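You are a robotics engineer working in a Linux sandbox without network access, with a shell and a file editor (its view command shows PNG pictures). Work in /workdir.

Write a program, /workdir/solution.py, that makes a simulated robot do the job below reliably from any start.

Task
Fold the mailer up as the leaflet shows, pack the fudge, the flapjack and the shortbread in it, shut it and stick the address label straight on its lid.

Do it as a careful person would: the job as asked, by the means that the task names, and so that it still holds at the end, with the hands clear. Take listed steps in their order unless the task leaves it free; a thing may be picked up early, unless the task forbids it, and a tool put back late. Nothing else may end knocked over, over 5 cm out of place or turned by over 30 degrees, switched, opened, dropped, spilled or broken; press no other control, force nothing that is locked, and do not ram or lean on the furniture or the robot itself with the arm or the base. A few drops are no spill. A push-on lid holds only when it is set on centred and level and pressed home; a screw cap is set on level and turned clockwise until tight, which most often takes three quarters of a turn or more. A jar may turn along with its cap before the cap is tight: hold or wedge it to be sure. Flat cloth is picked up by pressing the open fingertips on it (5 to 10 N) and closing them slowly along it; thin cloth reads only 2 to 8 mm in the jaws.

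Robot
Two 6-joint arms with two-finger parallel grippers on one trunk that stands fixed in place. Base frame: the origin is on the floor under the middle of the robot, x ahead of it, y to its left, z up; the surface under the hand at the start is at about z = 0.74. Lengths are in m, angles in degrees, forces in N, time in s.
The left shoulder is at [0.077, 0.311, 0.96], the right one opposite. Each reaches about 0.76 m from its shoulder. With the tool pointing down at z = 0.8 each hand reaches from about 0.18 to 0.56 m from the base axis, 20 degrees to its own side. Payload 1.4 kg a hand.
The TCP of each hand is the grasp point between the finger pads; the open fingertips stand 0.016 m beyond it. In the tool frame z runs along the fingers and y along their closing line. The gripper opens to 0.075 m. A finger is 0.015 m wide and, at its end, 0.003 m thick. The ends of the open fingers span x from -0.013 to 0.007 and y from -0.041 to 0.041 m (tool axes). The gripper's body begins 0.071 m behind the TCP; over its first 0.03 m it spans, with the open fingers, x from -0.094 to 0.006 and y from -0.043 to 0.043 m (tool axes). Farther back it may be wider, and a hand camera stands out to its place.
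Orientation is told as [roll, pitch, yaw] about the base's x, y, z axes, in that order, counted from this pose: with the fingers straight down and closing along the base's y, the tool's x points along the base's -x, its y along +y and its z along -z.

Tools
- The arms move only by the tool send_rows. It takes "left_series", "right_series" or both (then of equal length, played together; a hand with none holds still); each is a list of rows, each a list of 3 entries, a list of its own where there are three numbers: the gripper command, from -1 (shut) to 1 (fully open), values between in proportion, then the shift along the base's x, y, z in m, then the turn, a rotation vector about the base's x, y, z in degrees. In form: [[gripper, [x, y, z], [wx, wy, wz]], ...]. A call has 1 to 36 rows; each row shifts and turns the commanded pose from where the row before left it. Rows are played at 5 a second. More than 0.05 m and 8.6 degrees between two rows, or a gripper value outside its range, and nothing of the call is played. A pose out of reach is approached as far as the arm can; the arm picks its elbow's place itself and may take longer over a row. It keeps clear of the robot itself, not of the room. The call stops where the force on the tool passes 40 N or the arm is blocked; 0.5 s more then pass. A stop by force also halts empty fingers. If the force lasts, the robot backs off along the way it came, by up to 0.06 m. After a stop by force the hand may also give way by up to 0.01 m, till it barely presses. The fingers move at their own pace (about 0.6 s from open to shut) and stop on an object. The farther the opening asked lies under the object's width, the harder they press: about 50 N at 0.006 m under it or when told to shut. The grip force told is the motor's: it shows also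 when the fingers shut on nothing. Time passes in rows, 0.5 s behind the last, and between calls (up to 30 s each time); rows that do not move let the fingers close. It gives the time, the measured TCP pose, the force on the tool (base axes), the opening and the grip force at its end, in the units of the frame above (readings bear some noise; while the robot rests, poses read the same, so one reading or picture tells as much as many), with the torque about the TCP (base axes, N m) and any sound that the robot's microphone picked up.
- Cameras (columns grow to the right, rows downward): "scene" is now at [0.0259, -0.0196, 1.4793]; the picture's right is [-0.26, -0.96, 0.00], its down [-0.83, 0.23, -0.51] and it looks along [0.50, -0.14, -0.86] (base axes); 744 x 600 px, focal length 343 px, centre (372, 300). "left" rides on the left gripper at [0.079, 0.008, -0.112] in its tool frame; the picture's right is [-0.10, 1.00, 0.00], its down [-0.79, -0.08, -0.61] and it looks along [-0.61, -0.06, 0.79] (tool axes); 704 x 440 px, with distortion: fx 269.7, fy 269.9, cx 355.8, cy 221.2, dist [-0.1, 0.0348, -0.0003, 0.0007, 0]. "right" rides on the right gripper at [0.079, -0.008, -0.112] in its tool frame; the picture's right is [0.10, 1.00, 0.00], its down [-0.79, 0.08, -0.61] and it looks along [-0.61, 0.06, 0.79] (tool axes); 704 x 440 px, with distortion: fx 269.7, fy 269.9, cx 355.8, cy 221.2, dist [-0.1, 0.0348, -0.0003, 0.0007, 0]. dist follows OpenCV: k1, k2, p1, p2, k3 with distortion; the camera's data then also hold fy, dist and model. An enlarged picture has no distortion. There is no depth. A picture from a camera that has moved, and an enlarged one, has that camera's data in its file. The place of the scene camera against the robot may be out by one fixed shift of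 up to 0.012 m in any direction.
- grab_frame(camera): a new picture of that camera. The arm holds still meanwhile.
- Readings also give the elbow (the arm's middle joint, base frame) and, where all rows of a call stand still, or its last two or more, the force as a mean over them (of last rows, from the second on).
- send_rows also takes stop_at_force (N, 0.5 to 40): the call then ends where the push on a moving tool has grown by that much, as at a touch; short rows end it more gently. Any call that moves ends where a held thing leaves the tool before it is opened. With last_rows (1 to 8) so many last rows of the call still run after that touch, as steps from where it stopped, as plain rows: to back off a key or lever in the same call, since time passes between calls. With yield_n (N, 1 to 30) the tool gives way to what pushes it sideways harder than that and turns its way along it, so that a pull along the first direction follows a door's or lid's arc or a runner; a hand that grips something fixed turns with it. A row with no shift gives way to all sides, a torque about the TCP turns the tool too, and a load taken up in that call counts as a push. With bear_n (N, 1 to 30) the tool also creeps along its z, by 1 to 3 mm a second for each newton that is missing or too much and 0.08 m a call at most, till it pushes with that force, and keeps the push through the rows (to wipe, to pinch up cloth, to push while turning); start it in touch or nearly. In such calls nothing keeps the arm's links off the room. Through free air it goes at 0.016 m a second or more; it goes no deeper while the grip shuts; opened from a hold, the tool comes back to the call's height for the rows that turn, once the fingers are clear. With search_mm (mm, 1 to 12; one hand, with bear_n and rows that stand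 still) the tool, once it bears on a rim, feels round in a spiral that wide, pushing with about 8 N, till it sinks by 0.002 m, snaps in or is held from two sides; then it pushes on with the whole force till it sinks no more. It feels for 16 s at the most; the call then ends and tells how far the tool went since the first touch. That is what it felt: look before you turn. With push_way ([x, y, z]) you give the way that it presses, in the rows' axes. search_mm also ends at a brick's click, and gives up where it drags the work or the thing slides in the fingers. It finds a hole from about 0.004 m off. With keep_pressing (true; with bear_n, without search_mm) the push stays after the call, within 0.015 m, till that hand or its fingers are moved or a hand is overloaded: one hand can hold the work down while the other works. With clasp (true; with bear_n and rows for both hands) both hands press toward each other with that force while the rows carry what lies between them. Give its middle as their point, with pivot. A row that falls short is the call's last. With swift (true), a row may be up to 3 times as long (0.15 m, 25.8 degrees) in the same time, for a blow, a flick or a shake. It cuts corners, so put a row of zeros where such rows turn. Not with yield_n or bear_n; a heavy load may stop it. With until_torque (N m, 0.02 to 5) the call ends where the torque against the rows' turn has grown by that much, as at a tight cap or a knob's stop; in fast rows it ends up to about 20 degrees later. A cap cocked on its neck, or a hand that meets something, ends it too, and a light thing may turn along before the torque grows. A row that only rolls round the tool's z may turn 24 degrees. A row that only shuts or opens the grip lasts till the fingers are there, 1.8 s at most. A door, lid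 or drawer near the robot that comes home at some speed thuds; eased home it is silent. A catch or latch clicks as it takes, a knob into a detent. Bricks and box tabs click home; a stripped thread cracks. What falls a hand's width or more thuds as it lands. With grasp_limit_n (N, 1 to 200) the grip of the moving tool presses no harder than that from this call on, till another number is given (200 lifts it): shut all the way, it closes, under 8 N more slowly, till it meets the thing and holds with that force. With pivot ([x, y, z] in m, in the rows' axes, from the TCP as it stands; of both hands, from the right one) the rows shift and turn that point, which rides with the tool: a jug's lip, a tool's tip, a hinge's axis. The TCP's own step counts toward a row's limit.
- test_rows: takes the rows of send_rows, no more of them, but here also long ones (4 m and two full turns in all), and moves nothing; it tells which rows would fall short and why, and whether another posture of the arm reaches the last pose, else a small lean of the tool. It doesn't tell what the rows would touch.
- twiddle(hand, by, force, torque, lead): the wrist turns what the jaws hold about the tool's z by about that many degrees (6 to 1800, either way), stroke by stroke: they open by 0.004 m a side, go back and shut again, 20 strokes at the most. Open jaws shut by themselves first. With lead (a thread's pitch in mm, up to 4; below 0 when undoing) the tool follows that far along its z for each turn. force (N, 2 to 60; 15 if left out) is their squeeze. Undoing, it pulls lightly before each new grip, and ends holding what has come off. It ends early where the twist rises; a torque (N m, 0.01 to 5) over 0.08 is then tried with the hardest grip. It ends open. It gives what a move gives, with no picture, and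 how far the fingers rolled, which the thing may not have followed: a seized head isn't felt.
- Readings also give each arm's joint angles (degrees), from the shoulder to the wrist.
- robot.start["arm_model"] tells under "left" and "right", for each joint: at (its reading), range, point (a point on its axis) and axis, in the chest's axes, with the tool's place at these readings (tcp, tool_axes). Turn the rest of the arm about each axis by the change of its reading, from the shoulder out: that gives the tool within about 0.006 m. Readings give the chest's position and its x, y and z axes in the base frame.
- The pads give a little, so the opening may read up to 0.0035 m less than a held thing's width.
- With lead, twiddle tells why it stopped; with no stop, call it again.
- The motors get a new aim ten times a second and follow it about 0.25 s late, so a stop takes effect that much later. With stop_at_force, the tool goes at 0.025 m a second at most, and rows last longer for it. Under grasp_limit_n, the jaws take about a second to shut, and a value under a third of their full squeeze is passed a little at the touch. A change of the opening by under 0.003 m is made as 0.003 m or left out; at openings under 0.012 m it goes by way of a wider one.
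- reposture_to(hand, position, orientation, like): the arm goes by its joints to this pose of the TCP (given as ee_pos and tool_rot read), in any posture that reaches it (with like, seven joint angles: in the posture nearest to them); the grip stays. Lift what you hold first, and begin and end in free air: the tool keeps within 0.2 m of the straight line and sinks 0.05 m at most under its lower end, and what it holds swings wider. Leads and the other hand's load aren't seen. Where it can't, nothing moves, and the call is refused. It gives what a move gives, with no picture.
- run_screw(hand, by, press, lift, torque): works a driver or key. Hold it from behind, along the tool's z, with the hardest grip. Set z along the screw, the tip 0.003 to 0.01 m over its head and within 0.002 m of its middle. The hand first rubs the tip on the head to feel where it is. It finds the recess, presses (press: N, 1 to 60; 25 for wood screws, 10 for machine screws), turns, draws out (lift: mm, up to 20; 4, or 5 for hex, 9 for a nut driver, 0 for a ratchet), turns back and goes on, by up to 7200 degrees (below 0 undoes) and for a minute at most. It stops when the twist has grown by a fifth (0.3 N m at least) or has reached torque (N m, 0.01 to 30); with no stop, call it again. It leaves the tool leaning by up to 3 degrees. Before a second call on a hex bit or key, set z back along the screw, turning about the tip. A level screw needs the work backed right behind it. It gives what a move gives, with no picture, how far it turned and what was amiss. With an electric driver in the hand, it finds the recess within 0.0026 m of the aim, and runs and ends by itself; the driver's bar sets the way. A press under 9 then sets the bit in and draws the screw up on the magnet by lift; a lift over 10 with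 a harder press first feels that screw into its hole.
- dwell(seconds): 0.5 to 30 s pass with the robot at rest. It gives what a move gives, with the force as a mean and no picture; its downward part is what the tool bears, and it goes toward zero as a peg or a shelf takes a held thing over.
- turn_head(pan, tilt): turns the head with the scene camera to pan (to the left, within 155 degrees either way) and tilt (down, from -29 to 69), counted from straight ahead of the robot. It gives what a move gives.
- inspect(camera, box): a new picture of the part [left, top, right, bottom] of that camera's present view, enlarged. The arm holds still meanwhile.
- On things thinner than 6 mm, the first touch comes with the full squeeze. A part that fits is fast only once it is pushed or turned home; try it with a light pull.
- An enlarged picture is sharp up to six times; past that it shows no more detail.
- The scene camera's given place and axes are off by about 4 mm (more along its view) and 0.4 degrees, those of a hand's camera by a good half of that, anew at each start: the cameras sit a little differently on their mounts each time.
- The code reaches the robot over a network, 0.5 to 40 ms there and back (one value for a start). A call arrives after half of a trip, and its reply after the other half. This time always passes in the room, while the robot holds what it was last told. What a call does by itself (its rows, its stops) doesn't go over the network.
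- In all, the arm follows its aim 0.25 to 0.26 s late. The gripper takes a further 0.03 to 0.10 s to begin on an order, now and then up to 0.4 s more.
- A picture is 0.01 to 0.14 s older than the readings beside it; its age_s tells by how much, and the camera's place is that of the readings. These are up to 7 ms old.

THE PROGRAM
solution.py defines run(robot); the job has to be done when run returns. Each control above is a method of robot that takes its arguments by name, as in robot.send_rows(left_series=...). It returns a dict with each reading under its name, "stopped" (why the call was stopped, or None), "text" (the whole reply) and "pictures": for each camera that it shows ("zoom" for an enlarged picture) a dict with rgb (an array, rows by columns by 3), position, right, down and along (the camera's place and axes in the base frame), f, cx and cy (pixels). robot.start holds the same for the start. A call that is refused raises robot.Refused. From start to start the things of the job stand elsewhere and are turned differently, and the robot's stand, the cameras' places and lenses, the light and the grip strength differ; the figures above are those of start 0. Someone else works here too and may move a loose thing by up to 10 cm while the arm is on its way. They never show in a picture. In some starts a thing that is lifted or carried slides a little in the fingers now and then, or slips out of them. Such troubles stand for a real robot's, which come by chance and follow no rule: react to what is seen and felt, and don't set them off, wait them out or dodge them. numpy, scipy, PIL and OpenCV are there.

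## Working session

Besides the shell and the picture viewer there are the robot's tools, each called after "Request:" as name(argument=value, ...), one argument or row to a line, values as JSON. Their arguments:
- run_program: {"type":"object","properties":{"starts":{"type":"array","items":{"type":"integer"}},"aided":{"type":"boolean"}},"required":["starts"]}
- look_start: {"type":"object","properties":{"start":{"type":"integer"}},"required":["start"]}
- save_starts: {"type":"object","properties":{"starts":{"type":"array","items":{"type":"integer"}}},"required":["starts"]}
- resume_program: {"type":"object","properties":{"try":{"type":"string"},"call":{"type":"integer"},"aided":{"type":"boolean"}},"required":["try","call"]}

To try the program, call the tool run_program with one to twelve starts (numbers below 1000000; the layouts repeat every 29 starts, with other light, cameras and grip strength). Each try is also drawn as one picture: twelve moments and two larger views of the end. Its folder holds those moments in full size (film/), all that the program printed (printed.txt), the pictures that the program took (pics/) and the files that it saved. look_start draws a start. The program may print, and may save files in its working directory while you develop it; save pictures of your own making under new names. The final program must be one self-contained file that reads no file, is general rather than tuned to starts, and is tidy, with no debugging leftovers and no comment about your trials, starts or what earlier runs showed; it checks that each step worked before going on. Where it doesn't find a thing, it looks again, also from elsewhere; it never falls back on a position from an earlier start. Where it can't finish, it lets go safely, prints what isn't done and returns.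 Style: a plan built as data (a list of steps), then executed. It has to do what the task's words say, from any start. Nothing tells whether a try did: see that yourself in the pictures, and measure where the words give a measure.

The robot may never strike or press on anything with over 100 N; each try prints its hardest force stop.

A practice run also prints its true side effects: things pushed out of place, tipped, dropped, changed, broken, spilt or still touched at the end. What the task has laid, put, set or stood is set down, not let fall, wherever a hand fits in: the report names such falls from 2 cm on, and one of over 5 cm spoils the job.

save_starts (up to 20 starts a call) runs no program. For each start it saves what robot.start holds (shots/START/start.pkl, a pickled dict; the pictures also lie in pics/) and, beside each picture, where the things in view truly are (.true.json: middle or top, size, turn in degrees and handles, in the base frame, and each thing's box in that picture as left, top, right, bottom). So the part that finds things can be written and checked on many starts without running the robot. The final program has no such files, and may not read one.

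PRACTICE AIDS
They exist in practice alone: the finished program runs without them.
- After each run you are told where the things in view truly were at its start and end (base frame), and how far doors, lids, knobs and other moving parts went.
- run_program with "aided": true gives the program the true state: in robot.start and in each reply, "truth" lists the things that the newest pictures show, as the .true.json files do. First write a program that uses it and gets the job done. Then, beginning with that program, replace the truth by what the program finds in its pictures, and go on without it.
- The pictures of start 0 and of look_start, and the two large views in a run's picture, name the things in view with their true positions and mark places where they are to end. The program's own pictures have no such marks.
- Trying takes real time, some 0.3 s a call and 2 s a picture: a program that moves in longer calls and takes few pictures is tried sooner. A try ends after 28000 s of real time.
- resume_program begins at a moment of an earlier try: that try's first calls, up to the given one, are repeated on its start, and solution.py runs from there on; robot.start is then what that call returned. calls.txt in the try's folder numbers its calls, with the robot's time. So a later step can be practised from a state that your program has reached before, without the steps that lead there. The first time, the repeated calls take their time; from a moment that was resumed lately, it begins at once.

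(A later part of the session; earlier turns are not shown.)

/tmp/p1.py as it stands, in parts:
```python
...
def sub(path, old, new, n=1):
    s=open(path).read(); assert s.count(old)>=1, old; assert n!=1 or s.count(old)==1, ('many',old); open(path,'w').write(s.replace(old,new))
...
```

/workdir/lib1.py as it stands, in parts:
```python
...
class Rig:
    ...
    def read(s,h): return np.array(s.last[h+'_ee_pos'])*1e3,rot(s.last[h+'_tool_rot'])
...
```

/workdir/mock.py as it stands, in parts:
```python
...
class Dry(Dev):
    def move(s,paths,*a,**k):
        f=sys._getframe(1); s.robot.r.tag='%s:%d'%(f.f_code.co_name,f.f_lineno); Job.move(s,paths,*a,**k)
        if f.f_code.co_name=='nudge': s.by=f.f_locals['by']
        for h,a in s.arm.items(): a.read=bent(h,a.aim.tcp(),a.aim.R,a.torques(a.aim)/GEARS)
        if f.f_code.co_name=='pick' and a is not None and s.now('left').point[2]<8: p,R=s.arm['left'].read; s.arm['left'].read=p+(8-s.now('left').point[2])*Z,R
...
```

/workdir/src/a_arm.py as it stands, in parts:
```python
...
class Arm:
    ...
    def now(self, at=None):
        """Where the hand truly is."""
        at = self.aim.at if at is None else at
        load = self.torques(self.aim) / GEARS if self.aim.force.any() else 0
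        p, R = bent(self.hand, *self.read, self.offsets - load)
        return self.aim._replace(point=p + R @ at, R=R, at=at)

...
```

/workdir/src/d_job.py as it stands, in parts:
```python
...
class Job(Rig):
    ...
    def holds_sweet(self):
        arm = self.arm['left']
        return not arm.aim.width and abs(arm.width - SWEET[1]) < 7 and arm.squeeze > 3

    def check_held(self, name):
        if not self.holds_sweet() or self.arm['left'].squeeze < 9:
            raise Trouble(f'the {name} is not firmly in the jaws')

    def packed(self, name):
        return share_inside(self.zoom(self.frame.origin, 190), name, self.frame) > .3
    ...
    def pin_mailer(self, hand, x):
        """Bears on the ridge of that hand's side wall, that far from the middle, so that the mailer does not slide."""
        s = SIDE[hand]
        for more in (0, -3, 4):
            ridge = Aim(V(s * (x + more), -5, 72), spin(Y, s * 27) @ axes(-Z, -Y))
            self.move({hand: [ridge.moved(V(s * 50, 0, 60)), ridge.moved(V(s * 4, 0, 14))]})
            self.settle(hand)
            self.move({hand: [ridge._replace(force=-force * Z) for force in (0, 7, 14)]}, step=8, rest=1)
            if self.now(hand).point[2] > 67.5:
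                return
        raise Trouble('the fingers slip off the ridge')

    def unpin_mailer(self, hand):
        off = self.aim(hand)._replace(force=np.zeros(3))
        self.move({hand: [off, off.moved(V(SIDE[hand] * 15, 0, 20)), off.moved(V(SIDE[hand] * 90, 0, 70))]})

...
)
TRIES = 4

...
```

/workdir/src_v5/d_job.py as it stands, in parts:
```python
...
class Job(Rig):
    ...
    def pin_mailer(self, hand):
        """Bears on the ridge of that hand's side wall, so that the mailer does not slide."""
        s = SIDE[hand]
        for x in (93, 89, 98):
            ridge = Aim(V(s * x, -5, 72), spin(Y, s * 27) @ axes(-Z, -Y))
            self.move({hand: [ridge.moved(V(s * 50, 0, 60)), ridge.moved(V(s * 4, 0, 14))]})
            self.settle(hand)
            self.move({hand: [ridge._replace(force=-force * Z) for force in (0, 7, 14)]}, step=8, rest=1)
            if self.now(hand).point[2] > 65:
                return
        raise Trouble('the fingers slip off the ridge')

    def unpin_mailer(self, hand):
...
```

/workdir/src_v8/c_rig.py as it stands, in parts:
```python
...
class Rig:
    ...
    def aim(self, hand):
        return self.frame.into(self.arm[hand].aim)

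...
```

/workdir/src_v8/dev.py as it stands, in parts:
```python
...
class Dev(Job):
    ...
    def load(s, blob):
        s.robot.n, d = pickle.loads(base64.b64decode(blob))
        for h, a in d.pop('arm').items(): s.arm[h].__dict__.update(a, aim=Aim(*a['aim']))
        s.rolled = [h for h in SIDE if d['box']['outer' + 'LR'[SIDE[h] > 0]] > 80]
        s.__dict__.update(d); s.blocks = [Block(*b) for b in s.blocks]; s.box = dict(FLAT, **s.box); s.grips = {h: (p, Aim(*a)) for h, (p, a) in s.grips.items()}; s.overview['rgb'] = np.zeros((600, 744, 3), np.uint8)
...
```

```bash
cd /workdir; ./lz 116_start259 '/saved 19/,/saved 21/' 170 | grep -av "stick_label\|peel" | head -70
```

```text
== saved 19 at call 340 595s M(452 -21 0|-89) fud(57 2 10|2) fla(-53 1 10|0) sho(2 1 10|-1) 
 fit (444.6 -27.0|-90.0) lid=94 flap=88 q0.79 
 find_label None
 find_label (([ 360.7, -381. , 815. ]), -14, 0.8)
 find_label (([ 360.6, -381.3, 815. ]), -14, 0.7)
 find_label (([ 356. , -377.6, 815. ]), -12, 2.4)
 fit (444.8 -26.8|-90.1) lid=96 flap=88 q0.78 
 in jaws [ 4.3 -1.5]
 fit (444.0 -26.8|-90.3) lid=97 flap=88 q0.79 
 find_label (([451.1, -46.1, 810. ]), 1, 0.8)
== saved 20 at call 369 638s M(451 -21 0|-89) sho(2 1 10|-1) 
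 fit (444.0 -26.7|-90.3) lid=97 flap=88 q0.79 
 find_label (([451.4, -45.8, 810. ]), 1, 0.8)
372 640s pin_mailer:1528 r [-0.5 1.4 3.6] F[1 0 2] w0.0/39 M(451 -21 0|-89) sho(2 1 10|-1) lid=91 flap=88 
376 645s pin_mailer:1530 r [ 2.9 0.5 -5.5] F[ 0 -4 13] w0.0/39 M(451 -24 0|-89) sho(3 1 10|-1) lid=91 flap=88 
377 647s pin_mailer:1528 r [-0.1 0.7 2.2] F[ 1 -7 2] w0.0/39 M(443 -44 0|-90) sho(1 1 10|-1) lid=91 flap=88 
379 650s pin_mailer:1530 r [ 2.5 -1.2 -4.6] F[ 0 -5 13] w0.0/38 M(443 -44 0|-90) sho(1 1 10|-1) lid=91 flap=88 
380 652s pin_mailer:1528 r [ 0.1 -0.9 0.4] F[ 1 -3 1] w0.0/38 M(443 -46 0|-91) sho(1 1 10|0) lid=91 flap=88 
381 654s pin_mailer:1530 r [ 2.7 -1.4 -4.7] F[ 0 2 15] w0.0/38 M(443 -46 0|-91) sho(1 1 10|0) lid=91 flap=88 
!! step 21 rub the label down [('rub_label', 1696), ('pin_mailer', 1533)] Trouble('the fingers slip off the ridge')
 fit (435.7 -51.4|-91.6) lid=97 flap=88 q0.78 
 fit (435.5 -51.4|-91.8) lid=97 flap=88 q0.77 
 find_label (([442.8, -70.1, 810. ]), -2, 0.7)
390 664s pin_mailer:1528 r [0.4 1.4 4. ] F[ 1 -7 2] w0.0/38 M(443 -46 0|-91) sho(1 1 10|0) lid=91 flap=88 
392 667s pin_mailer:1530 r [ 1.9 0.2 -5.6] F[-2 3 13] w0.0/38 M(443 -48 0|-91) sho(-0 1 10|0) lid=91 flap=88 
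393 668s pin_mailer:1528 r [-0.1 0.4 1. ] F[1 2 3] w0.0/38 M(435 -69 0|-91) sho(-0 1 10|-1) lid=91 flap=88 
394 670s pin_mailer:1530 r [ 2.3 -0.8 -4.5] F[-1 2 13] w0.0/38 M(435 -69 0|-91) sho(-0 1 10|-1) lid=91 flap=88 
395 672s pin_mailer:1528 r [-0.5 -0.1 0.2] F[-1 -1 2] w0.0/39 M(435 -69 0|-92) sho(-0 1 10|0) lid=91 flap=88 
396 674s pin_mailer:1530 r [ 2.3 -1.3 -4.8] F[ 1 1 14] w0.0/39 M(435 -69 0|-92) sho(-0 1 10|0) lid=91 flap=88 
!! step 21 rub the label down [('rub_label', 1696), ('pin_mailer', 1533)] Trouble('the fingers slip off the ridge')
 fit (427.1 -74.5|-92.7) lid=97 flap=88 q0.79 
 fit (427.1 -74.8|-92.6) lid=98 flap=88 q0.78 
 find_label (([434.2, -94.3, 810. ]), -3, 0.8)
405 684s pin_mailer:1528 r [-0.4 1.9 3.6] F[ 2 -7 2] w0.0/38 M(435 -69 0|-92) sho(1 1 10|0) lid=91 flap=88 
407 687s pin_mailer:1530 r [ 2.2 -0.3 -2.1] F[ 0 3 14] w0.0/39 M(435 -69 0|-92) sho(1 1 10|0) lid=91 flap=88 
408 690s rub_label:1697 l [-2.3 -1.3 1. ] F[ -6 -10 0] w0.0/39 M(435 -69 0|-92) sho(1 1 10|0) lid=91 flap=88 
409 691s rub_label:1700 l [-1. -1.8 -0.5] F[ 0 -1 1] w0.0/39 M(435 -69 0|-92) sho(1 1 10|0) lid=91 flap=88 
410 696s rub_label:1701 l [-0.9 -0.1 -4.3] F[ 1 1 -2] w0.0/38 M(434 -69 0|-92) sho(1 2 10|0) lid=91 flap=88 
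411 697s rub_label:1700 l [ 0.2 -0.2 2. ] F[ -4 -12 1] w0.0/39 M(434 -69 0|-92) sho(1 2 10|0) lid=91 flap=88 
412 701s rub_label:1701 l [-1.4 -2.8 -4.6] F[ 0 -1 -2] w0.0/38 M(434 -69 0|-91) sho(1 1 10|-1) lid=91 flap=88 
413 702s rub_label:1700 l [ 0.7 -1.5 2.7] F[ -6 -14 1] w0.0/39 M(434 -69 0|-91) sho(1 1 10|-1) lid=91 flap=88 
414 706s rub_label:1701 l [-2.1 -2.9 -4.4] F[ 0 0 -1] w0.0/39 M(434 -69 0|-91) sho(1 1 10|-1) lid=91 flap=88 
415 708s rub_label:1702 l [ 0.4 1.1 -1.9] F[ 4 5 -1] w0.0/38 M(434 -69 0|-91) sho(1 1 10|-1) lid=91 flap=88 
416 709s unpin_mailer:1537 r [-1.3 -1.4 -7.2] F[-2 0 -4] w0.0/39 M(434 -69 0|-91) sho(1 1 10|-1) lid=91 flap=88 
 fit (426.4 -75.0|-92.4) lid=98 flap=88 q0.78 
 find_label (([433.8, -94.7, 810. ]), -3, 0.8)
== saved 21 at call 419 713s M(434 -69 0|-91) sho(1 1 10|-1) lid=91 flap=88 
```

```bash
cd /workdir; ./lz 116_start256 '/saved 14/,/saved 15/' 170 | sed 's/M(389.*//' | head -40; cat runs/116_start256/printed.txt; ls runs/116_start256 runs/116_start256/pics | tail -80 | tr '\n' ' '
```

```text
== saved 14 at call 282 489s 
 inside shortbread 0.00
 find_sweet shortbread (([410.2, 356.3, 756. ]), 92, 1.2)
 find_sweet shortbread (([409.7, 355.8, 756. ]), 92, 1.0)
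 find_sweet fudge None
 find_sweet flapjack None
288 495s hover_over_sweet:1351 l [ 1.1 -0.1 3. ] F[ 2 -2 1] w71.8/0 
 find_sweet shortbread (([406.2, 354.7, 756. ]), 92, 2.2)
290 496s pick:1364 l [-3. 0.1 0.1] F[0 1 2] w71.8/0 
292 499s pick:1366 l [-0.2 1.2 12.6] F[ 0 -3 8] w71.8/0 
293 500s pick:1371 l [ 1.5 -1.2 -3.6] F[-1 1 0] w71.8/0 
294 506s pick:1372 l [ 2.4 -0.3 -3. ] F[ 0 -1 -1] w0.0/42 
!! step 15 pack the shortbread [('pack', 1399), ('pick', 1374), ('check_held', 1385)] Trouble('the shortbread is not firmly in the jaws')
 fit (374.9 -54.3|-90.1) lid=-2 q0.71 
 inside shortbread 0.00
 find_sweet shortbread (([338.1, 362.3, 756. ]), 92, 1.2)
 find_sweet shortbread (([337.8, 361.6, 756. ]), 92, 1.0)
 find_sweet fudge None
 find_sweet flapjack None
306 518s hover_over_sweet:1351 l [0.6 0.5 1.7] F[ 1 -1 2] w71.5/0 
 find_sweet shortbread (([333.4, 358.6, 756. ]), 92, 2.1)
308 519s pick:1364 l [-3.2 0.9 0.9] F[-1 2 1] w71.5/0 
312 524s pick:1366 l [ 0.9 1.8 12.9] F[ 0 -2 11] w71.5/0 
313 525s pick:1371 l [ 2.7 -2. -1. ] F[ 0 1 -1] w71.5/0 
314 528s pick:1372 l [ 2.9 -0.6 0.1] F[-1 2 -1] w47.6/13 
315 529s pick:1375 l [ 2.4 -1.3 -1.5] F[ 0 2 -4] w47.6/12 
316 532s pack:1402 l [ 2.8 -3.5 -2.3] F[ 0 3 -1] w47.6/12 
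 fit (374.9 -54.2|-90.1) lid=-2 q0.72 
318 535s pack:1408 l [ 5.7 -3. 2.9] F[1 0 2] w47.6/13 
322 539s pack:1411 l [2.9 1.2 5.1] F[1 1 0] w47.6/13 
323 540s pack:1412 l [1.9 1.8 3.3] F[-1 -2 0] w54.5/0 
324 541s pack:1413 l [-0.3 1.4 -1.5] F[-2 -1 -2] w54.5/0 
325 543s leave_box:1436 l [0.2 0.4 0.9] F[-1 -4 -1] w54.5/0 
 inside shortbread 0.54
== saved 15 at call 326 543s 
Trying to pack the shortbread: the shortbread is not firmly in the jaws.
The label lies 1.5 degrees off straight.
288_left.json 288_left.png 290_scene.json 290_scene.png 291_zoom.json 291_zoom.png 292_zoom.json 292_zoom.png 294_left.json 294_left.png 304_zoom.json 304_zoom.png 314_zoom.json 314_zoom.png 324_zoom.json 324_zoom.png 325_scene.json 325_scene.png 326_zoom.json 326_zoom.png 327_zoom.json 327_zoom.png 329_left.json 329_left.png 340_zoom.json 340_zoom.png 342_zoom.json 342_zoom.png 343_scene.json 343_scene.png 344_zoom.json 344_zoom.png 345_zoom.json 345_zoom.png 347_left.json 347_left.png 357_zoom.json 357_zoom.png 367_zoom.json 367_zoom.png 369_zoom.json 369_zoom.png 377_zoom.json 377_zoom.png 387_zoom.json 387_zoom.png 397_zoom.json 397_zoom.png 411_zoom.json 411_zoom.png 412_zoom.json 412_zoom.png 446_zoom.json 446_zoom.png 447_zoom.json 447_zoom.png 448_zoom.json 448_zoom.png 450_scene.json 450_scene.png 451_zoom.json 451_zoom.png 453_right.json 453_right.png 462_zoom.json 462_zoom.png 464_zoom.json 464_zoom.png 477_zoom.json 477_zoom.png 478_zoom.json 478_zoom.png 479_zoom.json 479_zoom.png 480_zoom.json 480_zoom.png 494_zoom.json 494_zoom.png 495_zoom.json 495_zoom.png 
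```

```bash
cd /workdir; ./lz 116_start255 '/not in the mailer/,/saved 13/' 260 | sed 's/M(381.*//' | head -24; sed -n '259,268p' runs/116_start255/calls.txt | cut -c1-300
```

```text
!! step 13 pack the flapjack [('pack', 1416)] Trouble('the flapjack is not in the mailer')
 fit (376.5 -48.3|-90.1) lid=-2 q0.75 
 inside flapjack 0.00
 find_sweet flapjack (([356.4, 127.9, 756. ]), 174, 1.0)
 find_sweet flapjack (([356.4, 128. , 756. ]), 174, 1.0)
 find_sweet fudge None
 find_sweet shortbread None
261 447s hover_over_sweet:1351 l [1.1 1.9 1.3] F[ 3 6 -1] w72.3/0 
 find_sweet flapjack (([353.4, 129.2, 756. ]), 175, 3.1)
263 448s pick:1364 l [1. 0.3 1. ] F[-3 -7 2] w72.3/0 
266 STOP stopped in row 7 (left hand): the force on the tool passed its limit a
266 452s pick:1366 l [0. 0. 0.] F[ 0 -1 0] w72.2/0 stops so far: 1, the hardest at 40 N 
!! step 13 pack the flapjack [('pack', 1399), ('pick', 1366), ('move', 1802), ('move', 666)] Trouble('the arm was stopped: stopped in row 7 (left hand): the force on the tool passed its limit at 40 N (the readings are from after the stop); the commanded pose i
 fit (376.5 -48.3|-90.1) lid=-2 q0.75 
 inside flapjack 0.00
 find_sweet flapjack (([356.5, 127.8, 756. ]), 174, 1.0)
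 find_sweet flapjack (([356.5, 127.9, 756. ]), 174, 1.0)
 find_sweet fudge None
 find_sweet shortbread None
280 467s hover_over_sweet:1351 l [-1.2 1. 2.7] F[-1 0 2] w71.8/0 stops so far: 1, the hardest at 40 N 
 find_sweet flapjack (([354.1, 129.5, 756. ]), 175, 3.1)
282 468s pick:1364 l [ 2.3 -0. 2.8] F[ 1 -1 3] w71.8/0 stops so far: 1, the hardest at 40 N 
285 471s pick:1366 l [0.5 1.1 6. ] F[-1 -3 10] w71.8/0 stops so far: 1, the hardest at 40 N 
286 472s pick:1371 l [-2.8 -0.6 -3.7] F[1 0 0] w71.8/0 stops so far: 1, the hardest at 40 N 
259 443.3 s inspect
260 443.4 s inspect
261 446.9 s send_rows
262 447.0 s grab_frame
263 448.1 s send_rows
264 449.1 s send_rows
265 450.0 s send_rows
266 451.9 s send_rows
267 453.2 s send_rows
268 454.5 s send_rows
```

```bash
cd /workdir; for d in runs/11[0-6]_start*; do f=$d/log.txt; [ -f $f ] || continue; grep -a "pin_mailer" $f | grep -a "F\[.* 1[0-9]\] w\|F\[.* [7-9]\] w" | sed -E 's/^[0-9]+ [0-9]+s pin_mailer:[0-9]+ //; s/\]\[.*//; s/\[ */ /' | awk -v d=$d '{printf "%s %s %s %s\n", d, $1, $2, $4}'; done | awk '{print $2, $4}' | sort | awk '{a[$1]=a[$1]" "$2} END{for(k in a) print k, a[k]}'
```

```text
l  -0. -0.1 -0.2 -0.3 -0.3 -0.3 -0.4 -1. -1.1 -1.2 -1.2 -1.3 -1.4 -2.2 -2.5 -2.9 -3.7 0.1 0.4 0.4 0.4 3.1
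r  -0. -0.2 -0.7 -0.7 -1. -1.1 -1.6 -2.1 -2.1 -2.3 -2.3 -2.9 -3. -3.6 -4.5 -4.6 -4.7 -4.8 -5.5 -5.6 0.1 0.4 0.5 0.9 1. 1. 1.2 1.6
```

```bash
cd /workdir; ls runs/116_start255/pics | grep left.png | tr '\n' ' '; grep -a "^26[1-6] \|^28[0-5] " runs/116_start255/log.txt | cut -c1-330; python3 - <<'E'
import json,glob
for f in sorted(glob.glob('/workdir/runs/116_start255/pics/*_left.json'))[-6:]:
    d=json.load(open(f)); print(f[-14:], {k:d[k] for k in ('position','along','right')})
E
```

```text
000_left.png 009_left.png 012_left.png 016_left.png 019_left.png 023_left.png 244_left.png 269_left.png 299_left.png 318_left.png 349_left.png 261 447s hover_over_sweet:1351 l [1.1 1.9 1.3][ 0.2 -0.1 -0.2] F[ 3  6 -1] w72.3/0 M(381 -47 0|-90 t0) fud(35 1 10|0 t0) LAB(401 -394 815|-119 t0)[0.814, 0.816] topL=83 fearL=90 outerL=90 innerL=96 bearL=90 front=90 back=89
263 448s pick:1364 l [1.  0.3 1. ][ 0.  -0.  -0.1] F[-3 -7  2] w72.3/0 M(381 -47 0|-90 t0) fud(35 1 10|0 t0) LAB(401 -394 815|-119 t0)[0.814, 0.816] fearL=90 outerL=90 topL=83 innerL=96 bearL=90 front=90 back=89
264 449s settle:693 l [1.5 1.  1.2][ 0.3 -0.2 -0. ] F[1 1 1] w72.3/0 M(381 -47 0|-90 t0) fud(35 1 10|0 t0) LAB(401 -394 815|-119 t0)[0.814, 0.816] fearL=90 outerL=90 topL=83 innerL=96 bearL=90 front=90 back=89
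265 450s settle:693 l [-0.1  0.5 -0.3][ 0. -0.  0.] F[ 2 -1  1] w72.3/0 M(381 -47 0|-90 t0) fud(35 1 10|0 t0) LAB(401 -394 815|-119 t0)[0.814, 0.816] fearL=90 outerL=90 topL=83 innerL=96 bearL=90 front=90 back=89
266   STOP stopped in row 7 (left hand): the force on the tool passed its limit a
266 452s pick:1366 l [0. 0. 0.][0. 0. 0.] F[ 0 -1  0] w72.2/0 stops so far: 1, the hardest at 40 N M(381 -47 0|-90 t0) fud(35 1 10|0 t0) LAB(401 -394 815|-119 t0)[0.814, 0.816] fearL=90 outerL=90 innerL=96 topL=83 bearL=90 front=90 back=89
280 467s hover_over_sweet:1351 l [-1.2  1.   2.7][-0.1 -0.   0. ] F[-1  0  2] w71.8/0 stops so far: 1, the hardest at 40 N M(381 -47 0|-90 t0) fud(35 1 10|0 t0) LAB(401 -394 815|-119 t0)[0.814, 0.816] topL=83 fearL=90 outerL=90 innerL=96 bearL=90 front=90 back=89
282 468s pick:1364 l [ 2.3 -0.   2.8][ 0.3 -0.3 -0.5] F[ 1 -1  3] w71.8/0 stops so far: 1, the hardest at 40 N M(381 -47 0|-90 t0) fud(35 1 10|0 t0) LAB(401 -394 815|-119 t0)[0.814, 0.816] fearL=90 outerL=90 topL=83 innerL=96 bearL=90 front=90 back=89
283 469s settle:693 l [-0.1 -1.4 -1.1][-0.3  0.2  0.2] F[ 4  4 -2] w71.8/0 stops so far: 1, the hardest at 40 N M(381 -47 0|-90 t0) fud(35 1 10|0 t0) LAB(401 -394 815|-119 t0)[0.814, 0.816] fearL=90 outerL=90 topL=83 innerL=96 bearL=90 front=90 back=89
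284 470s settle:693 l [ 0.1 -0.1 -0.9][0.  0.  0.1] F[1 1 0] w71.8/0 stops so far: 1, the hardest at 40 N M(381 -47 0|-90 t0) fud(35 1 10|0 t0) LAB(401 -394 815|-119 t0)[0.814, 0.816] fearL=90 outerL=90 topL=83 innerL=96 bearL=90 front=90 back=89
285 471s pick:1366 l [0.5 1.1 6. ][0.4 0.  0.2] F[-1 -3 10] w71.8/0 stops so far: 1, the hardest at 40 N M(381 -47 0|-90 t0) fud(35 1 10|0 t0) LAB(401 -394 815|-119 t0)[0.814, 0.816] fearL=90 outerL=90 innerL=96 topL=83 bearL=90 front=90 back=89
/023_left.json {'position': [0.3013, 0.1882, 0.9899], 'along': [0.0461, -0.6676, -0.7431], 'right': [0.7811, -0.4397, 0.4436]}
/244_left.json {'position': [0.3431, 0.394, 0.8933], 'along': [-0.0934, -0.9231, -0.3729], 'right': [0.9872, -0.1345, 0.0854]}
/269_left.json {'position': [0.4237, 0.3931, 0.8921], 'along': [-0.0484, -0.9266, -0.3731], 'right': [0.9926, -0.0864, 0.0858]}
/299_left.json {'position': [0.2149, 0.1506, 0.8911], 'along': [0.9109, -0.1868, -0.3681], 'right': [0.2152, 0.9758, 0.0373]}
/318_left.json {'position': [0.2145, 0.1539, 0.8931], 'along': [0.9082, -0.1925, -0.3718], 'right': [0.2218, 0.9744, 0.0374]}
/349_left.json {'position': [0.5025, 0.3969, 0.8913], 'along': [-0.0069, -0.9295, -0.3687], 'right': [0.9958, -0.0399, 0.0821]}
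```

```bash
cd /workdir; cp -r src src_v9; cat /tmp/p1.py; python3 - <<'E'
exec(open('/tmp/p1.py').read())
sub(D, """            if self.now(hand).point[2] > 67.5:
                return
""", """            if self.now(hand).point[2] > 65:
                return
            self.unpin_mailer(hand)
""")
sub(D, """    def check_held(self, name):
        if not self.holds_sweet() or self.arm['left'].squeeze < 9:
""", """    def check_held(self, name):
        if self.holds_sweet() and self.arm['left'].squeeze < 9:
            self.move({'left': [self.aim('left')]}, rest=2, grasp_limit_n=13)
        if not self.holds_sweet() or self.arm['left'].squeeze < 9:
""")
sub(D, "TRIES = 4", "TRIES = 6")
E
cat e.py; echo "TRIES=6" > e.py; cat mk; cat mall
```

```text
import re
def sub(path, old, new, n=1):
    s=open(path).read(); assert s.count(old)>=1, old; assert n!=1 or s.count(old)==1, ('many',old); open(path,'w').write(s.replace(old,new))
A,C,D='src/a_arm.py','src/c_rig.py','src/d_job.py'
TRIES=4
#!/usr/bin/env python3
"""mk [RUN STATE]: builds the development solution.py, optionally from a saved state"""
import os,sys,glob,base64,pickle
st=None
if len(sys.argv)>2:
    d=glob.glob(f'/workdir/runs/{sys.argv[1]}*/state_{sys.argv[2]}.pkl')[0]; b=open(d,'rb').read(); st=base64.b64encode(b).decode(); print('resume',d.split('/')[3],pickle.loads(b)[0])
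open('/workdir/solution.py','w').write(''.join(open('/workdir/'+f).read() for f in('src/a_arm.py','src/b_vis.py','src/c_rig.py','src/d_job.py','src/dev.py',os.environ.get('E','e.py')))+'\nSTATE=%r\nFIRST=%d\n'%(st,int(sys.argv[3]) if len(sys.argv)>3 else int(sys.argv[2])+1 if st and sys.argv[2].isdigit() else 0))
#!/bin/bash
cd /workdir; OMP_NUM_THREADS=1 python3 mock.py $(seq 0 14) >/tmp/m1 2>&1 & OMP_NUM_THREADS=1 python3 mock.py $(seq 15 28) >/tmp/m2 2>&1; wait; cat /tmp/m1 /tmp/m2 | sed -E 's/ [0-9]+s .*(08 y)/ \1/' | cut -c1-${1:-330}
```

```bash
cd /workdir; cat src/b_vis.py
```

```text
# ---------------------------------------------------------------- the mailer's shape
CARD = 3.0
TABLE = 740.0
FRONT, BACK = -61.3, 61.3


def mirrored(half):
    return half + [(-x, y) for x, y in reversed(half)]


def blank_panels():
    """name: (parent, hinge point, direction from the hinge outward, outline), all as the blank lies flat."""
    notch = [(10 * cos(a), -130 + 10 * sin(a)) for a in (0, 30, 60, 80)]
    corner = [(62.3 + 20 * cos(a), 292 + 20 * sin(a)) for a in (0, 30, 60, 90)]
    panels = {
        'base': (None, (0, 0), (0, 1), mirrored([(98.3, -61.3), (98.3, 61.3)])),
        'front': ('base', (0, -61.3), (0, -1), mirrored([(95, -61.3), (95, -130)] + notch)),
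        'back': ('base', (0, 61.3), (0, 1), mirrored([(95, 61.3), (95, 131)])),
        'lid': ('back', (0, 131), (0, 1), mirrored([(86.8, 131), (86.8, 249.4)])),
        'flap': ('lid', (0, 249.4), (0, 1), mirrored([(82.3, 249.4)] + corner)),
    }
    ear = [(95, 128.5), (130.6, 124.5), (152.9, 112), (152.9, 67), (149.4, 63.5), (95, 63.5)]
    wing = [(86.8, 242.5), (146.8, 221), (146.8, 183.5), (134, 165), (121.6, 149.3), (106.7, 138), (94.3, 134), (86.8, 134)]
    for side, s in (('R', 1), ('L', -1)):
        for name, parent, x, outline in (
                ('fear', 'front', 95, [(u, -v) for u, v in ear]), ('bear', 'back', 95, ear), ('wing', 'lid', 86.8, wing),
                ('outer', 'base', 98.3, [(98.3, -62.5), (167.3, -62.5), (167.3, 62.5), (98.3, 62.5)]),
                ('top', 'outer' + side, 167.3, [(167.3, -61), (174.2, -61), (174.2, 61), (167.3, 61)]),
                ('inner', 'top' + side, 174.2, [(174.2, -58.8), (241.5, -55.8), (241.5, 55.8), (174.2, 58.8)])):
            panels[name + side] = (parent, (s * x, 0), (s, 0), [(s * u, v) for u, v in outline])
    return panels


PANELS = blank_panels()
NAMES = list(PANELS)
FLAT = dict.fromkeys(NAMES[1:] + ['z', 'roll', 'pitch'], 0.)
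SLOTS = [[(sx * x, sy * y) for x, y in ((89.4, 19.6), (94.3, 19.6), (94.3, 44.9), (89.4, 44.9))] for sx in (1, -1) for sy in (1, -1)]


def panel_masks():
    masks = np.zeros((len(NAMES), 700, 700), np.uint8)
    for mask, name in zip(masks, NAMES):
        cv2.fillPoly(mask, [np.int32((np.array(PANELS[name][3]) + 350) * 16)], 1, shift=4)
    return masks


MASKS = panel_masks()


def edge_samples(step=7.0):
    """Points on the cut edges and creases: panel, place on the flat blank, outward normal, and the crease's child panel (-1: cut)."""
    rows = []
    for k, name in enumerate(NAMES):
        for hole, outline in enumerate([PANELS[name][3]] + (SLOTS if name == 'base' else [])):
            outline = np.array(outline, float)
            sense = np.sign(cv2.contourArea(np.float32(outline), True)) * (-1 if hole else 1)
            for a, b in zip(outline, np.roll(outline, -1, 0)):
                length = np.linalg.norm(b - a)
                normal = sense * V(b[1] - a[1], a[0] - b[0]) / length
                count = max(1, round(length / step))
                for u in (np.arange(count) + .5) / count:
                    p = a + u * (b - a)
                    x, y = np.int32(np.round(p + normal * 1.5 + 350))
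                    joined = [j for j in np.flatnonzero(MASKS[:, y, x]) if j != k and not hole
                              and (PANELS[NAMES[j]][0] == name or PANELS[name][0] == NAMES[j])]
                    rows.append((k, *p, *normal, max(joined[0], k) if joined else -1))
    rows = np.array(rows)
    zero = np.zeros((len(rows), 1))
    return rows[:, 0].astype(int), np.c_[rows[:, 1:3], zero], np.c_[rows[:, 3:5], zero], rows[:, 5].astype(int)


EDGE_PANEL, EDGE_POINT, EDGE_NORMAL, EDGE_CREASE = edge_samples()


def place_panels(box):
    """Rotation and shift of every panel in the base frame. A box is its place, its roll, its pitch on the front crease and its crease angles."""
    turn, pitch = spin(Z, box['yaw']) @ spin(Y, box['roll']), spin(X, box['pitch'])
    Rs, ts = [turn @ pitch], [V(box['x'], box['y'], TABLE + box['z']) + turn @ (Z * CARD / 2 + (Y - pitch @ Y) * FRONT)]
    for name in NAMES[1:]:
        parent, (hx, hy), (ox, oy), _ = PANELS[name]
        j, hinge, fold = NAMES.index(parent), V(hx, hy, 0), spin((oy, -ox, 0), box[name])
        Rs.append(Rs[j] @ fold)
        ts.append(ts[j] + Rs[j] @ (hinge - fold @ hinge))
    return np.array(Rs), np.array(ts)


def first_hit(Rs, ts, eye, rays):
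    """Distance along each ray to the nearest panel, and that panel."""
    e = np.einsum('kji,kj->ki', Rs, eye - ts)[:, None]
    d = np.einsum('kji,nj->kni', Rs, rays)
    far = -e[..., 2] / np.where(abs(d[..., 2]) < 1e-6, 1e-6, d[..., 2])
    xy = np.clip(np.round(e[..., :2] + far[..., None] * d[..., :2] + 350), 0, 699).astype(int)
    far[(far < 0) | (MASKS[np.arange(len(Rs))[:, None], xy[..., 1], xy[..., 0]] == 0)] = np.inf
    return far.min(0), far.argmin(0)


# ---------------------------------------------------------------- pictures
class View:
    """A picture with its camera; lengths in mm."""

    def __init__(self, pic):
        self.eye = np.array(pic['position']) * 1e3
        u, _, w = np.linalg.svd(np.array([pic['right'], pic['down'], pic['along']], float))
        self.R = u @ w
        self.f = V(pic['f'], pic.get('fy') or pic['f'])
        self.centre = V(pic['cx'], pic['cy']) - .5
        self.dist = pic['dist'] if pic.get('dist') is not None else [0] * 5
        self.rgb = np.asarray(pic['rgb'])
        c = np.log(cv2.GaussianBlur(np.float32(self.rgb), (0, 0), .7) + 6)
        self.light, self.warm = c @ np.float32([.35, .5, .15]), c[..., 0] - c[..., 2]

    def project(self, points, shift=np.zeros(6)):
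        d = (points - self.eye - shift[:3]) @ (self.R @ Rw(shift[3:]).T).T
        z = np.maximum(d[..., 2], 1)
        x, y = np.clip(d[..., 0] / z, -5, 5), np.clip(d[..., 1] / z, -5, 5)
        k1, k2, p1, p2, k3 = self.dist
        r2 = x * x + y * y
        s = 1 + r2 * (k1 + r2 * (k2 + r2 * k3))
        return np.stack([x * s + 2 * p1 * x * y + p2 * (r2 + 2 * x * x), y * s + p1 * (r2 + 2 * y * y) + 2 * p2 * x * y], -1) * self.f + self.centre

    def move(self, shift):
        self.eye, self.R = self.eye + shift[:3], self.R @ Rw(shift[3:]).T

    def inside(self, uv, margin=4):
        return (uv > margin).all(-1) & (uv < V(*self.rgb.shape[1::-1]) - margin - 1).all(-1)

    def sample(self, image, uv):
        uv = np.float32(uv).reshape(len(uv), -1, 2)
        return cv2.remap(image, uv[..., 0], uv[..., 1], cv2.INTER_LINEAR, borderMode=cv2.BORDER_REPLICATE)


def visible_edges(view, box):
    """The edge samples that the view can see: index, place on the panel, and what sort of mark each makes."""
    Rs, ts = place_panels(box)
    R, t = Rs[EDGE_PANEL], ts[EDGE_PANEL]
    p = np.einsum('nij,nj->ni', R, EDGE_POINT) + t
    out = np.einsum('nij,nj->ni', R, EDGE_NORMAL)
    ray = p - view.eye
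    far = np.linalg.norm(ray, axis=1)
    ray /= far[:, None]
    across = np.cross(np.cross(R[:, :, 2], out), ray)
    across *= (np.sign((across * out).sum(1)) / np.linalg.norm(across, axis=1).clip(1e-6))[:, None]
    bend = np.array([0] + [abs(box[n]) for n in NAMES[1:]] + [999])[EDGE_CREASE]
    front = np.sign(-(ray * R[:, :, 2]).sum(1))
    lift = np.where(bend == 999, np.sign((across * R[:, :, 2]).sum(1)), front) * CARD / 2
    inner_far, inner = first_hit(Rs, ts, view.eye, ray - across * (2 / far)[:, None])
    outer_far, _ = first_hit(Rs, ts, view.eye, ray + across * (4 / far)[:, None])
    good = (inner == EDGE_PANEL) & np.isfinite(inner_far) & (abs((ray * R[:, :, 2]).sum(1)) > .12) & view.inside(view.project(p))
    good &= (bend > 12) | (EDGE_CREASE == EDGE_PANEL)
    kind = np.where(bend <= 12, 2, np.isfinite(outer_far) * 1)
    return np.flatnonzero(good), (EDGE_POINT + lift[:, None] * Z)[good], across[good], kind[good]


def edge_evidence(view, uv, normal, kind, reach):
    """How much each place along each sample's normal looks like that sample's edge."""
    steps = np.arange(-reach - 8, reach + 9)
    along = np.c_[-normal[:, 1], normal[:, 0]]
    grid = uv[:, None, None] + steps[:, None] * normal[:, None, None] + V(-3, -1.5, 0, 1.5, 3)[:, None, None] * along[:, None, None]
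    light, warm = (view.sample(image, grid).reshape(grid.shape[:3]).mean(1) for image in (view.light, view.warm))

    def mean(profile, a, b):
        return sum(profile[:, 8 + k:len(steps) - 8 + k] for k in range(a, b + 1)) / (b - a + 1)

    def soft(x):
        return x * x / (1 + x * x)

    sharp = abs(mean(light, 1, 2) - mean(light, -2, -1) - .3 * (mean(light, 4, 5) - mean(light, -5, -4)))
    tint = mean(warm, 1, 4) - mean(warm, -4, -1)
    groove = np.minimum(mean(light, 5, 7), mean(light, -7, -5)) - mean(light, -1, 1)
    card = mean(warm, -6, -3)
    usual = np.median(card[:, reach][card[:, reach] > .25]) if (card[:, reach] > .25).any() else .5
    clear = (np.minimum(card, mean(warm, 5, 8)) > usual - .3) & (card < usual + .25)
    score = np.choose(kind[:, None], [.75 * soft(np.maximum(tint, 0) / .09) + .35 * soft(sharp / .08), .8 * soft(sharp / .07), .5 * soft(np.maximum(groove, 0) / .035)])
    raw = np.choose(kind[:, None], [np.maximum(tint, 0) / .09 + .5 * sharp / .08, sharp / .07, groove])
    peak = np.ones_like(score, bool)
    peak[:, 1:-1] = (raw[:, 1:-1] >= raw[:, :-2]) & (raw[:, 1:-1] >= raw[:, 2:])
    peak[:, [0, -1]] = False
    a, b, c = np.roll(raw, 1, 1), raw, np.roll(raw, -1, 1)
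    place = steps[8:-8] + np.clip(.5 * (a - c) / np.minimum(a - 2 * b + c, -1e-9), -.5, .5)
    return score * clear * peak, place, clear[:, reach]


CAMERA = ('ex', 'ey', 'ez', 'wx', 'wy', 'wz')


def fit(view, box, slack, widths=(10, 6, 3, 1.5, 1.2)):
    """Pulls the model onto the picture's edges. slack: how far each free number may be off. Gives the box, the camera's shift, the share of edges found and each number's doubt."""
    keys, sigma = list(slack), V(*slack.values())
    x = np.zeros(len(keys))

    def state(x):
        change = dict(zip(keys, x))
        return {k: v + change.get(k, 0) for k, v in box.items()}, V(*[change.get(k, 0) for k in CAMERA])

    def places(x, index, local):
        moved, shift = state(x)
        Rs, ts = place_panels(moved)
        return np.einsum('nij,nj->ni', Rs[EDGE_PANEL[index]], local) + ts[EDGE_PANEL[index]], shift

    for width in widths:
        moved, shift = state(x)
        seen = copy.copy(view)
        seen.move(shift)
        index, local, across, kind = visible_edges(seen, moved)
        if len(index) < 10:
            return moved, shift, 0., dict(slack)
        p, _ = places(x, index, local)
        uv = seen.project(p)
        tangent = seen.project(p + np.cross(across, p - seen.eye) / 300) - uv
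        normal = np.c_[-tangent[:, 1], tangent[:, 0]] / np.linalg.norm(tangent, axis=1).clip(1e-9)[:, None]
        normal *= np.sign(((seen.project(p + across) - uv) * normal).sum(1))[:, None]
        score, place, clear = edge_evidence(view, uv, normal, kind, int(3 * width) + 2)
        J = np.array([((view.project(*places(x + e * .1, index, local)) - uv) * normal).sum(1) / .1 for e in np.eye(len(x))]).T
        dx = np.zeros(len(x))
        for _ in range(8):
            w = score ** 2 * np.exp(-.5 * ((place - (J @ dx)[:, None]) / width) ** 2)
            total = w.sum(1)
            aim, trust = (w * place).sum(1) / (total + 1e-9), total / (total + .08)
            H = J.T @ (J * trust[:, None]) / (4 * width ** 2) + np.diag(sigma ** -2)
            dx = np.linalg.solve(H, J.T @ (trust * aim) / (4 * width ** 2) - x / sigma ** 2)
        x += dx
    return (*state(x), trust[clear].sum() / max(clear.sum(), 30), dict(zip(keys, np.sqrt(np.diag(np.linalg.inv(H))))))


def ranked(view, boxes, slack, widths):
    """Each of these boxes fitted, with its share of edges found; the best first."""
    return sorted((fit(view, box, slack, widths)[:3:2] for box in boxes), key=lambda each: -each[1])


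def search_blank(view, step=4):
    """The place and turn at which the flat blank's outline best follows the edges between card and the warmer-coloured wood."""
    places = np.stack(np.meshgrid(np.arange(60, 900, step), np.arange(-700, 700, step), TABLE + CARD, indexing='ij'), -1)[:, :, 0]
    slope = np.dstack(np.gradient(cv2.GaussianBlur(view.sample(view.warm, view.project(places)), (0, 0), .6)))
    slope = cv2.GaussianBlur(slope / np.hypot(np.linalg.norm(slope, axis=2, keepdims=True), .02), (0, 0), 1)
    slope, cut, yaws, scores = np.pad(np.float32(slope), ((90, 90), (90, 90), (0, 0))), EDGE_CREASE < 0, range(-150, -28, 2), []
    for yaw in yaws:
        turn, outline = spin(Z, yaw)[:2].T, np.zeros((181, 181, 2), np.float32)
        outline[tuple(np.int32(EDGE_POINT[cut] @ turn / step + 90.5).T)] = EDGE_NORMAL[cut] @ turn
        scores.append(cv2.matchTemplate(slope, outline, cv2.TM_CCORR))
    k, row, column = np.unravel_index(np.argmax(scores), np.shape(scores))
    return dict(x=places[row, column, 0], y=places[row, column, 1], yaw=float(yaws[k]))


# ---------------------------------------------------------------- the sweets and the label
SWEET = V(90, 48, 16)
BOARD = 8.0
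LABEL = V(90, 60, 0)
FEEDER = V(118, 120, 75)
# For each carton, the mix of log red, green and blue that sets it off from wood, card and white, and by how much.
TINTS = {'fudge': (V(1, -2, 1), .23), 'flapjack': (V(-.7, 1.7, -1), .19), 'shortbread': (V(-1, .7, .3), .37)}
Found = namedtuple('Found', 'middle way misfit')


class Plan:
    """Part of a picture as seen from straight above, at one height."""

    def __init__(self, view, centre, radius, height, step=1.5):
        steps = np.arange(-radius, radius, step)
        self.view, self.step = view, step
        self.places = np.stack(np.meshgrid(centre[0] + steps, centre[1] + steps, [height], indexing='ij'), -1)[:, :, 0]
        uv = view.project(self.places)
        self.seen = view.inside(uv, 1) & ((self.places - view.eye) @ view.R[2] > 20)
        self.logs = np.log(cv2.GaussianBlur(view.sample(np.float32(view.rgb), uv), (0, 0), 1) + 6)
        self.wood = self.seen & (self.logs @ V(1, 0, -1) > .3)

    def over_wood(self, mix):
        """By how much each cell exceeds the table's wood in that mix of log red, green and blue."""
        return (self.logs - (np.median(self.logs[self.wood], 0) if self.wood.any() else 0)) @ mix

    def blocks(self, mask, size):
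        """The patches of the mask that are outlined like a block of that size with its top at this height; the best first."""
        mask = cv2.morphologyEx(cv2.morphologyEx(np.uint8(mask & self.seen), cv2.MORPH_OPEN, np.ones((2, 2))), cv2.MORPH_CLOSE, np.ones((5, 5)))
        directions = np.array([(cos(a), sin(a)) for a in range(0, 360, 10)])
        A, yaws = np.c_[directions, np.ones(len(directions))], np.arange(0, 180, .5)
        reaches = np.array([abs(directions @ spin(Z, yaw)[:2, :2]) @ size[:2] / 2 for yaw in yaws]).T
        top, eye, found = self.places[0, 0, 2], self.view.eye, []
        for outline in cv2.findContours(mask, cv2.RETR_EXTERNAL, cv2.CHAIN_APPROX_NONE)[0]:
            if .55 < cv2.contourArea(cv2.convexHull(outline)) * self.step ** 2 / size[0] / size[1] < 2.5:
                points = self.places[outline[:, 0, 1], outline[:, 0, 0], :2]
                foot = (eye[:2] - points.mean(0)) * size[2] / (eye[2] - top + size[2])
                rest = ((points @ directions.T).max(0) - np.maximum(directions @ foot, 0))[:, None] - reaches
                x = np.linalg.lstsq(A, rest, rcond=None)[0]
                misfit = np.hypot(np.std(rest - A @ x, 0), (x[2] + 1) / 2)
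                k = misfit.argmin()
                found.append(Found(V(x[0, k], x[1, k], top - size[2] / 2), V(cos(yaws[k]), sin(yaws[k]), 0), misfit[k]))
        return sorted((each for each in found if each.misfit < 3.5), key=lambda each: each.misfit)


def find_sweet(view, name, centre, radius, floor):
    plan, (mix, contrast) = Plan(view, centre, radius, floor + SWEET[2]), TINTS[name]
    tint = plan.over_wood(mix) * (plan.logs.max(-1) > np.log(50))
    return next((found for level in (1, .7, 1.4) for found in plan.blocks(tint > level * contrast, SWEET)), None)


def share_inside(view, name, frame):
    """How much of that sweet's top shows inside the mailer."""
    plan, (mix, contrast) = Plan(view, frame.origin, 190, TABLE + CARD + SWEET[2]), TINTS[name]
    inside = (abs((plan.places - frame.origin) @ frame.R)[..., :2] < (92, 62)).all(-1)
    return (inside & (plan.over_wood(mix) > contrast) & (plan.logs.max(-1) > np.log(35))).sum() * plan.step ** 2 / SWEET[0] / SWEET[1]


def label_cells(plan):
    """The white label with its print filled in; the feeder's thin bright bar is left out."""
    white = cv2.morphologyEx(np.uint8((plan.over_wood(V(-.5, 0, 1.5)) > .55) & (plan.over_wood(V(1, 0, 0)) > -.3)), cv2.MORPH_CLOSE, np.ones((5, 5)))
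    cv2.fillPoly(white, cv2.findContours(white, cv2.RETR_EXTERNAL, cv2.CHAIN_APPROX_NONE)[0], 1)
    return cv2.morphologyEx(white, cv2.MORPH_OPEN, cv2.getStructuringElement(cv2.MORPH_ELLIPSE, (9, 9))) > 0


def find_label(view, centre, radius, height):
    """The label, with its way pointing from the robot."""
    plan = Plan(view, centre, radius, height)
    for found in plan.blocks(label_cells(plan), LABEL):
        return found._replace(way=found.way * np.sign(found.way[0]))


def hanging_label(view, tip, R, droop):
    """For a label that hangs from a fingertip at that slope: how far aside its middle line runs, and by how much it is turned, in the axes R."""
    view, slope = copy.copy(view), spin(R[:, 0], -droop)
    view.eye, view.R = tip + (view.eye - tip) @ slope, view.R @ slope
    plan = Plan(view, tip, 110, tip[2], 1.2)
    x, y, _ = ((plan.places[label_cells(plan)] - tip) @ R).T
    near = (abs(x) < 60) & (y < 100)
    end = y[near].max() if near.any() else 0
    band = near & (end - 52 < y) & (y < end - 14)
    if .85 < band.sum() * plan.step ** 2 / 38 / LABEL[1] < 1.15:
        lean, aside = np.polyfit(y[band] - end + 68, x[band], 1)
        return aside, -atan(lean, 1)
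```

```bash
cd /workdir; n=0; for d in runs/*; do f=$d/log.txt; [ -f $f ] || continue; grep -aq "pack:" $f && n=$((n+1)); grep -a -A1 "left the tool" $f | grep -av "^--\|STOP" | grep -a "pick\|pack\|settle" | sed -E "s|^|$d |; s/\]\[[^]]*\] F/] F/; s/(fear|bear|outer|top|inner|wing)[LR]=[0-9]+ ?//g; s/LAB.*//" | cut -c6-190; done; echo $n
```

```text
075_start3 260 459s pack:1276 l [-0.3  1.   1.8] F[ 1  0 -1] w25.2/0 stops so far: 1, the hardest at 40 N M(380 29 0|-89 t0) fud(52 -3 10|-3 t0) fla(-54 2 10|0 t0) sho(3 -8 10|-3 t0) 
114_start24 253 448s pack:1399 l [-3.2 -3.  -4.2] F[ 1  4 -2] w0.3/0 M(388 51 0|-87 t0) fud(36 5 10|-2 t0) 
116_start235 229 416s pick:1375 l [-0.5 -1.7 -2.8] F[1 1 0] w38.3/0 M(378 -52 0|-89 t0) fud(36 -3 10|-1 t0) 
116_start235 253 446s pack:1402 l [-0.8 -1.8 -3.1] F[-6 -4  0] w6.1/0 M(378 -52 0|-89 t0) fud(36 -3 10|-1 t0) 
116_start255 245 431s pack:1408 l [2.2 0.5 1.6] F[ 7  3 -2] w0.0/45 M(381 -47 0|-90 t0) fud(35 1 10|0 t0) 
65
```

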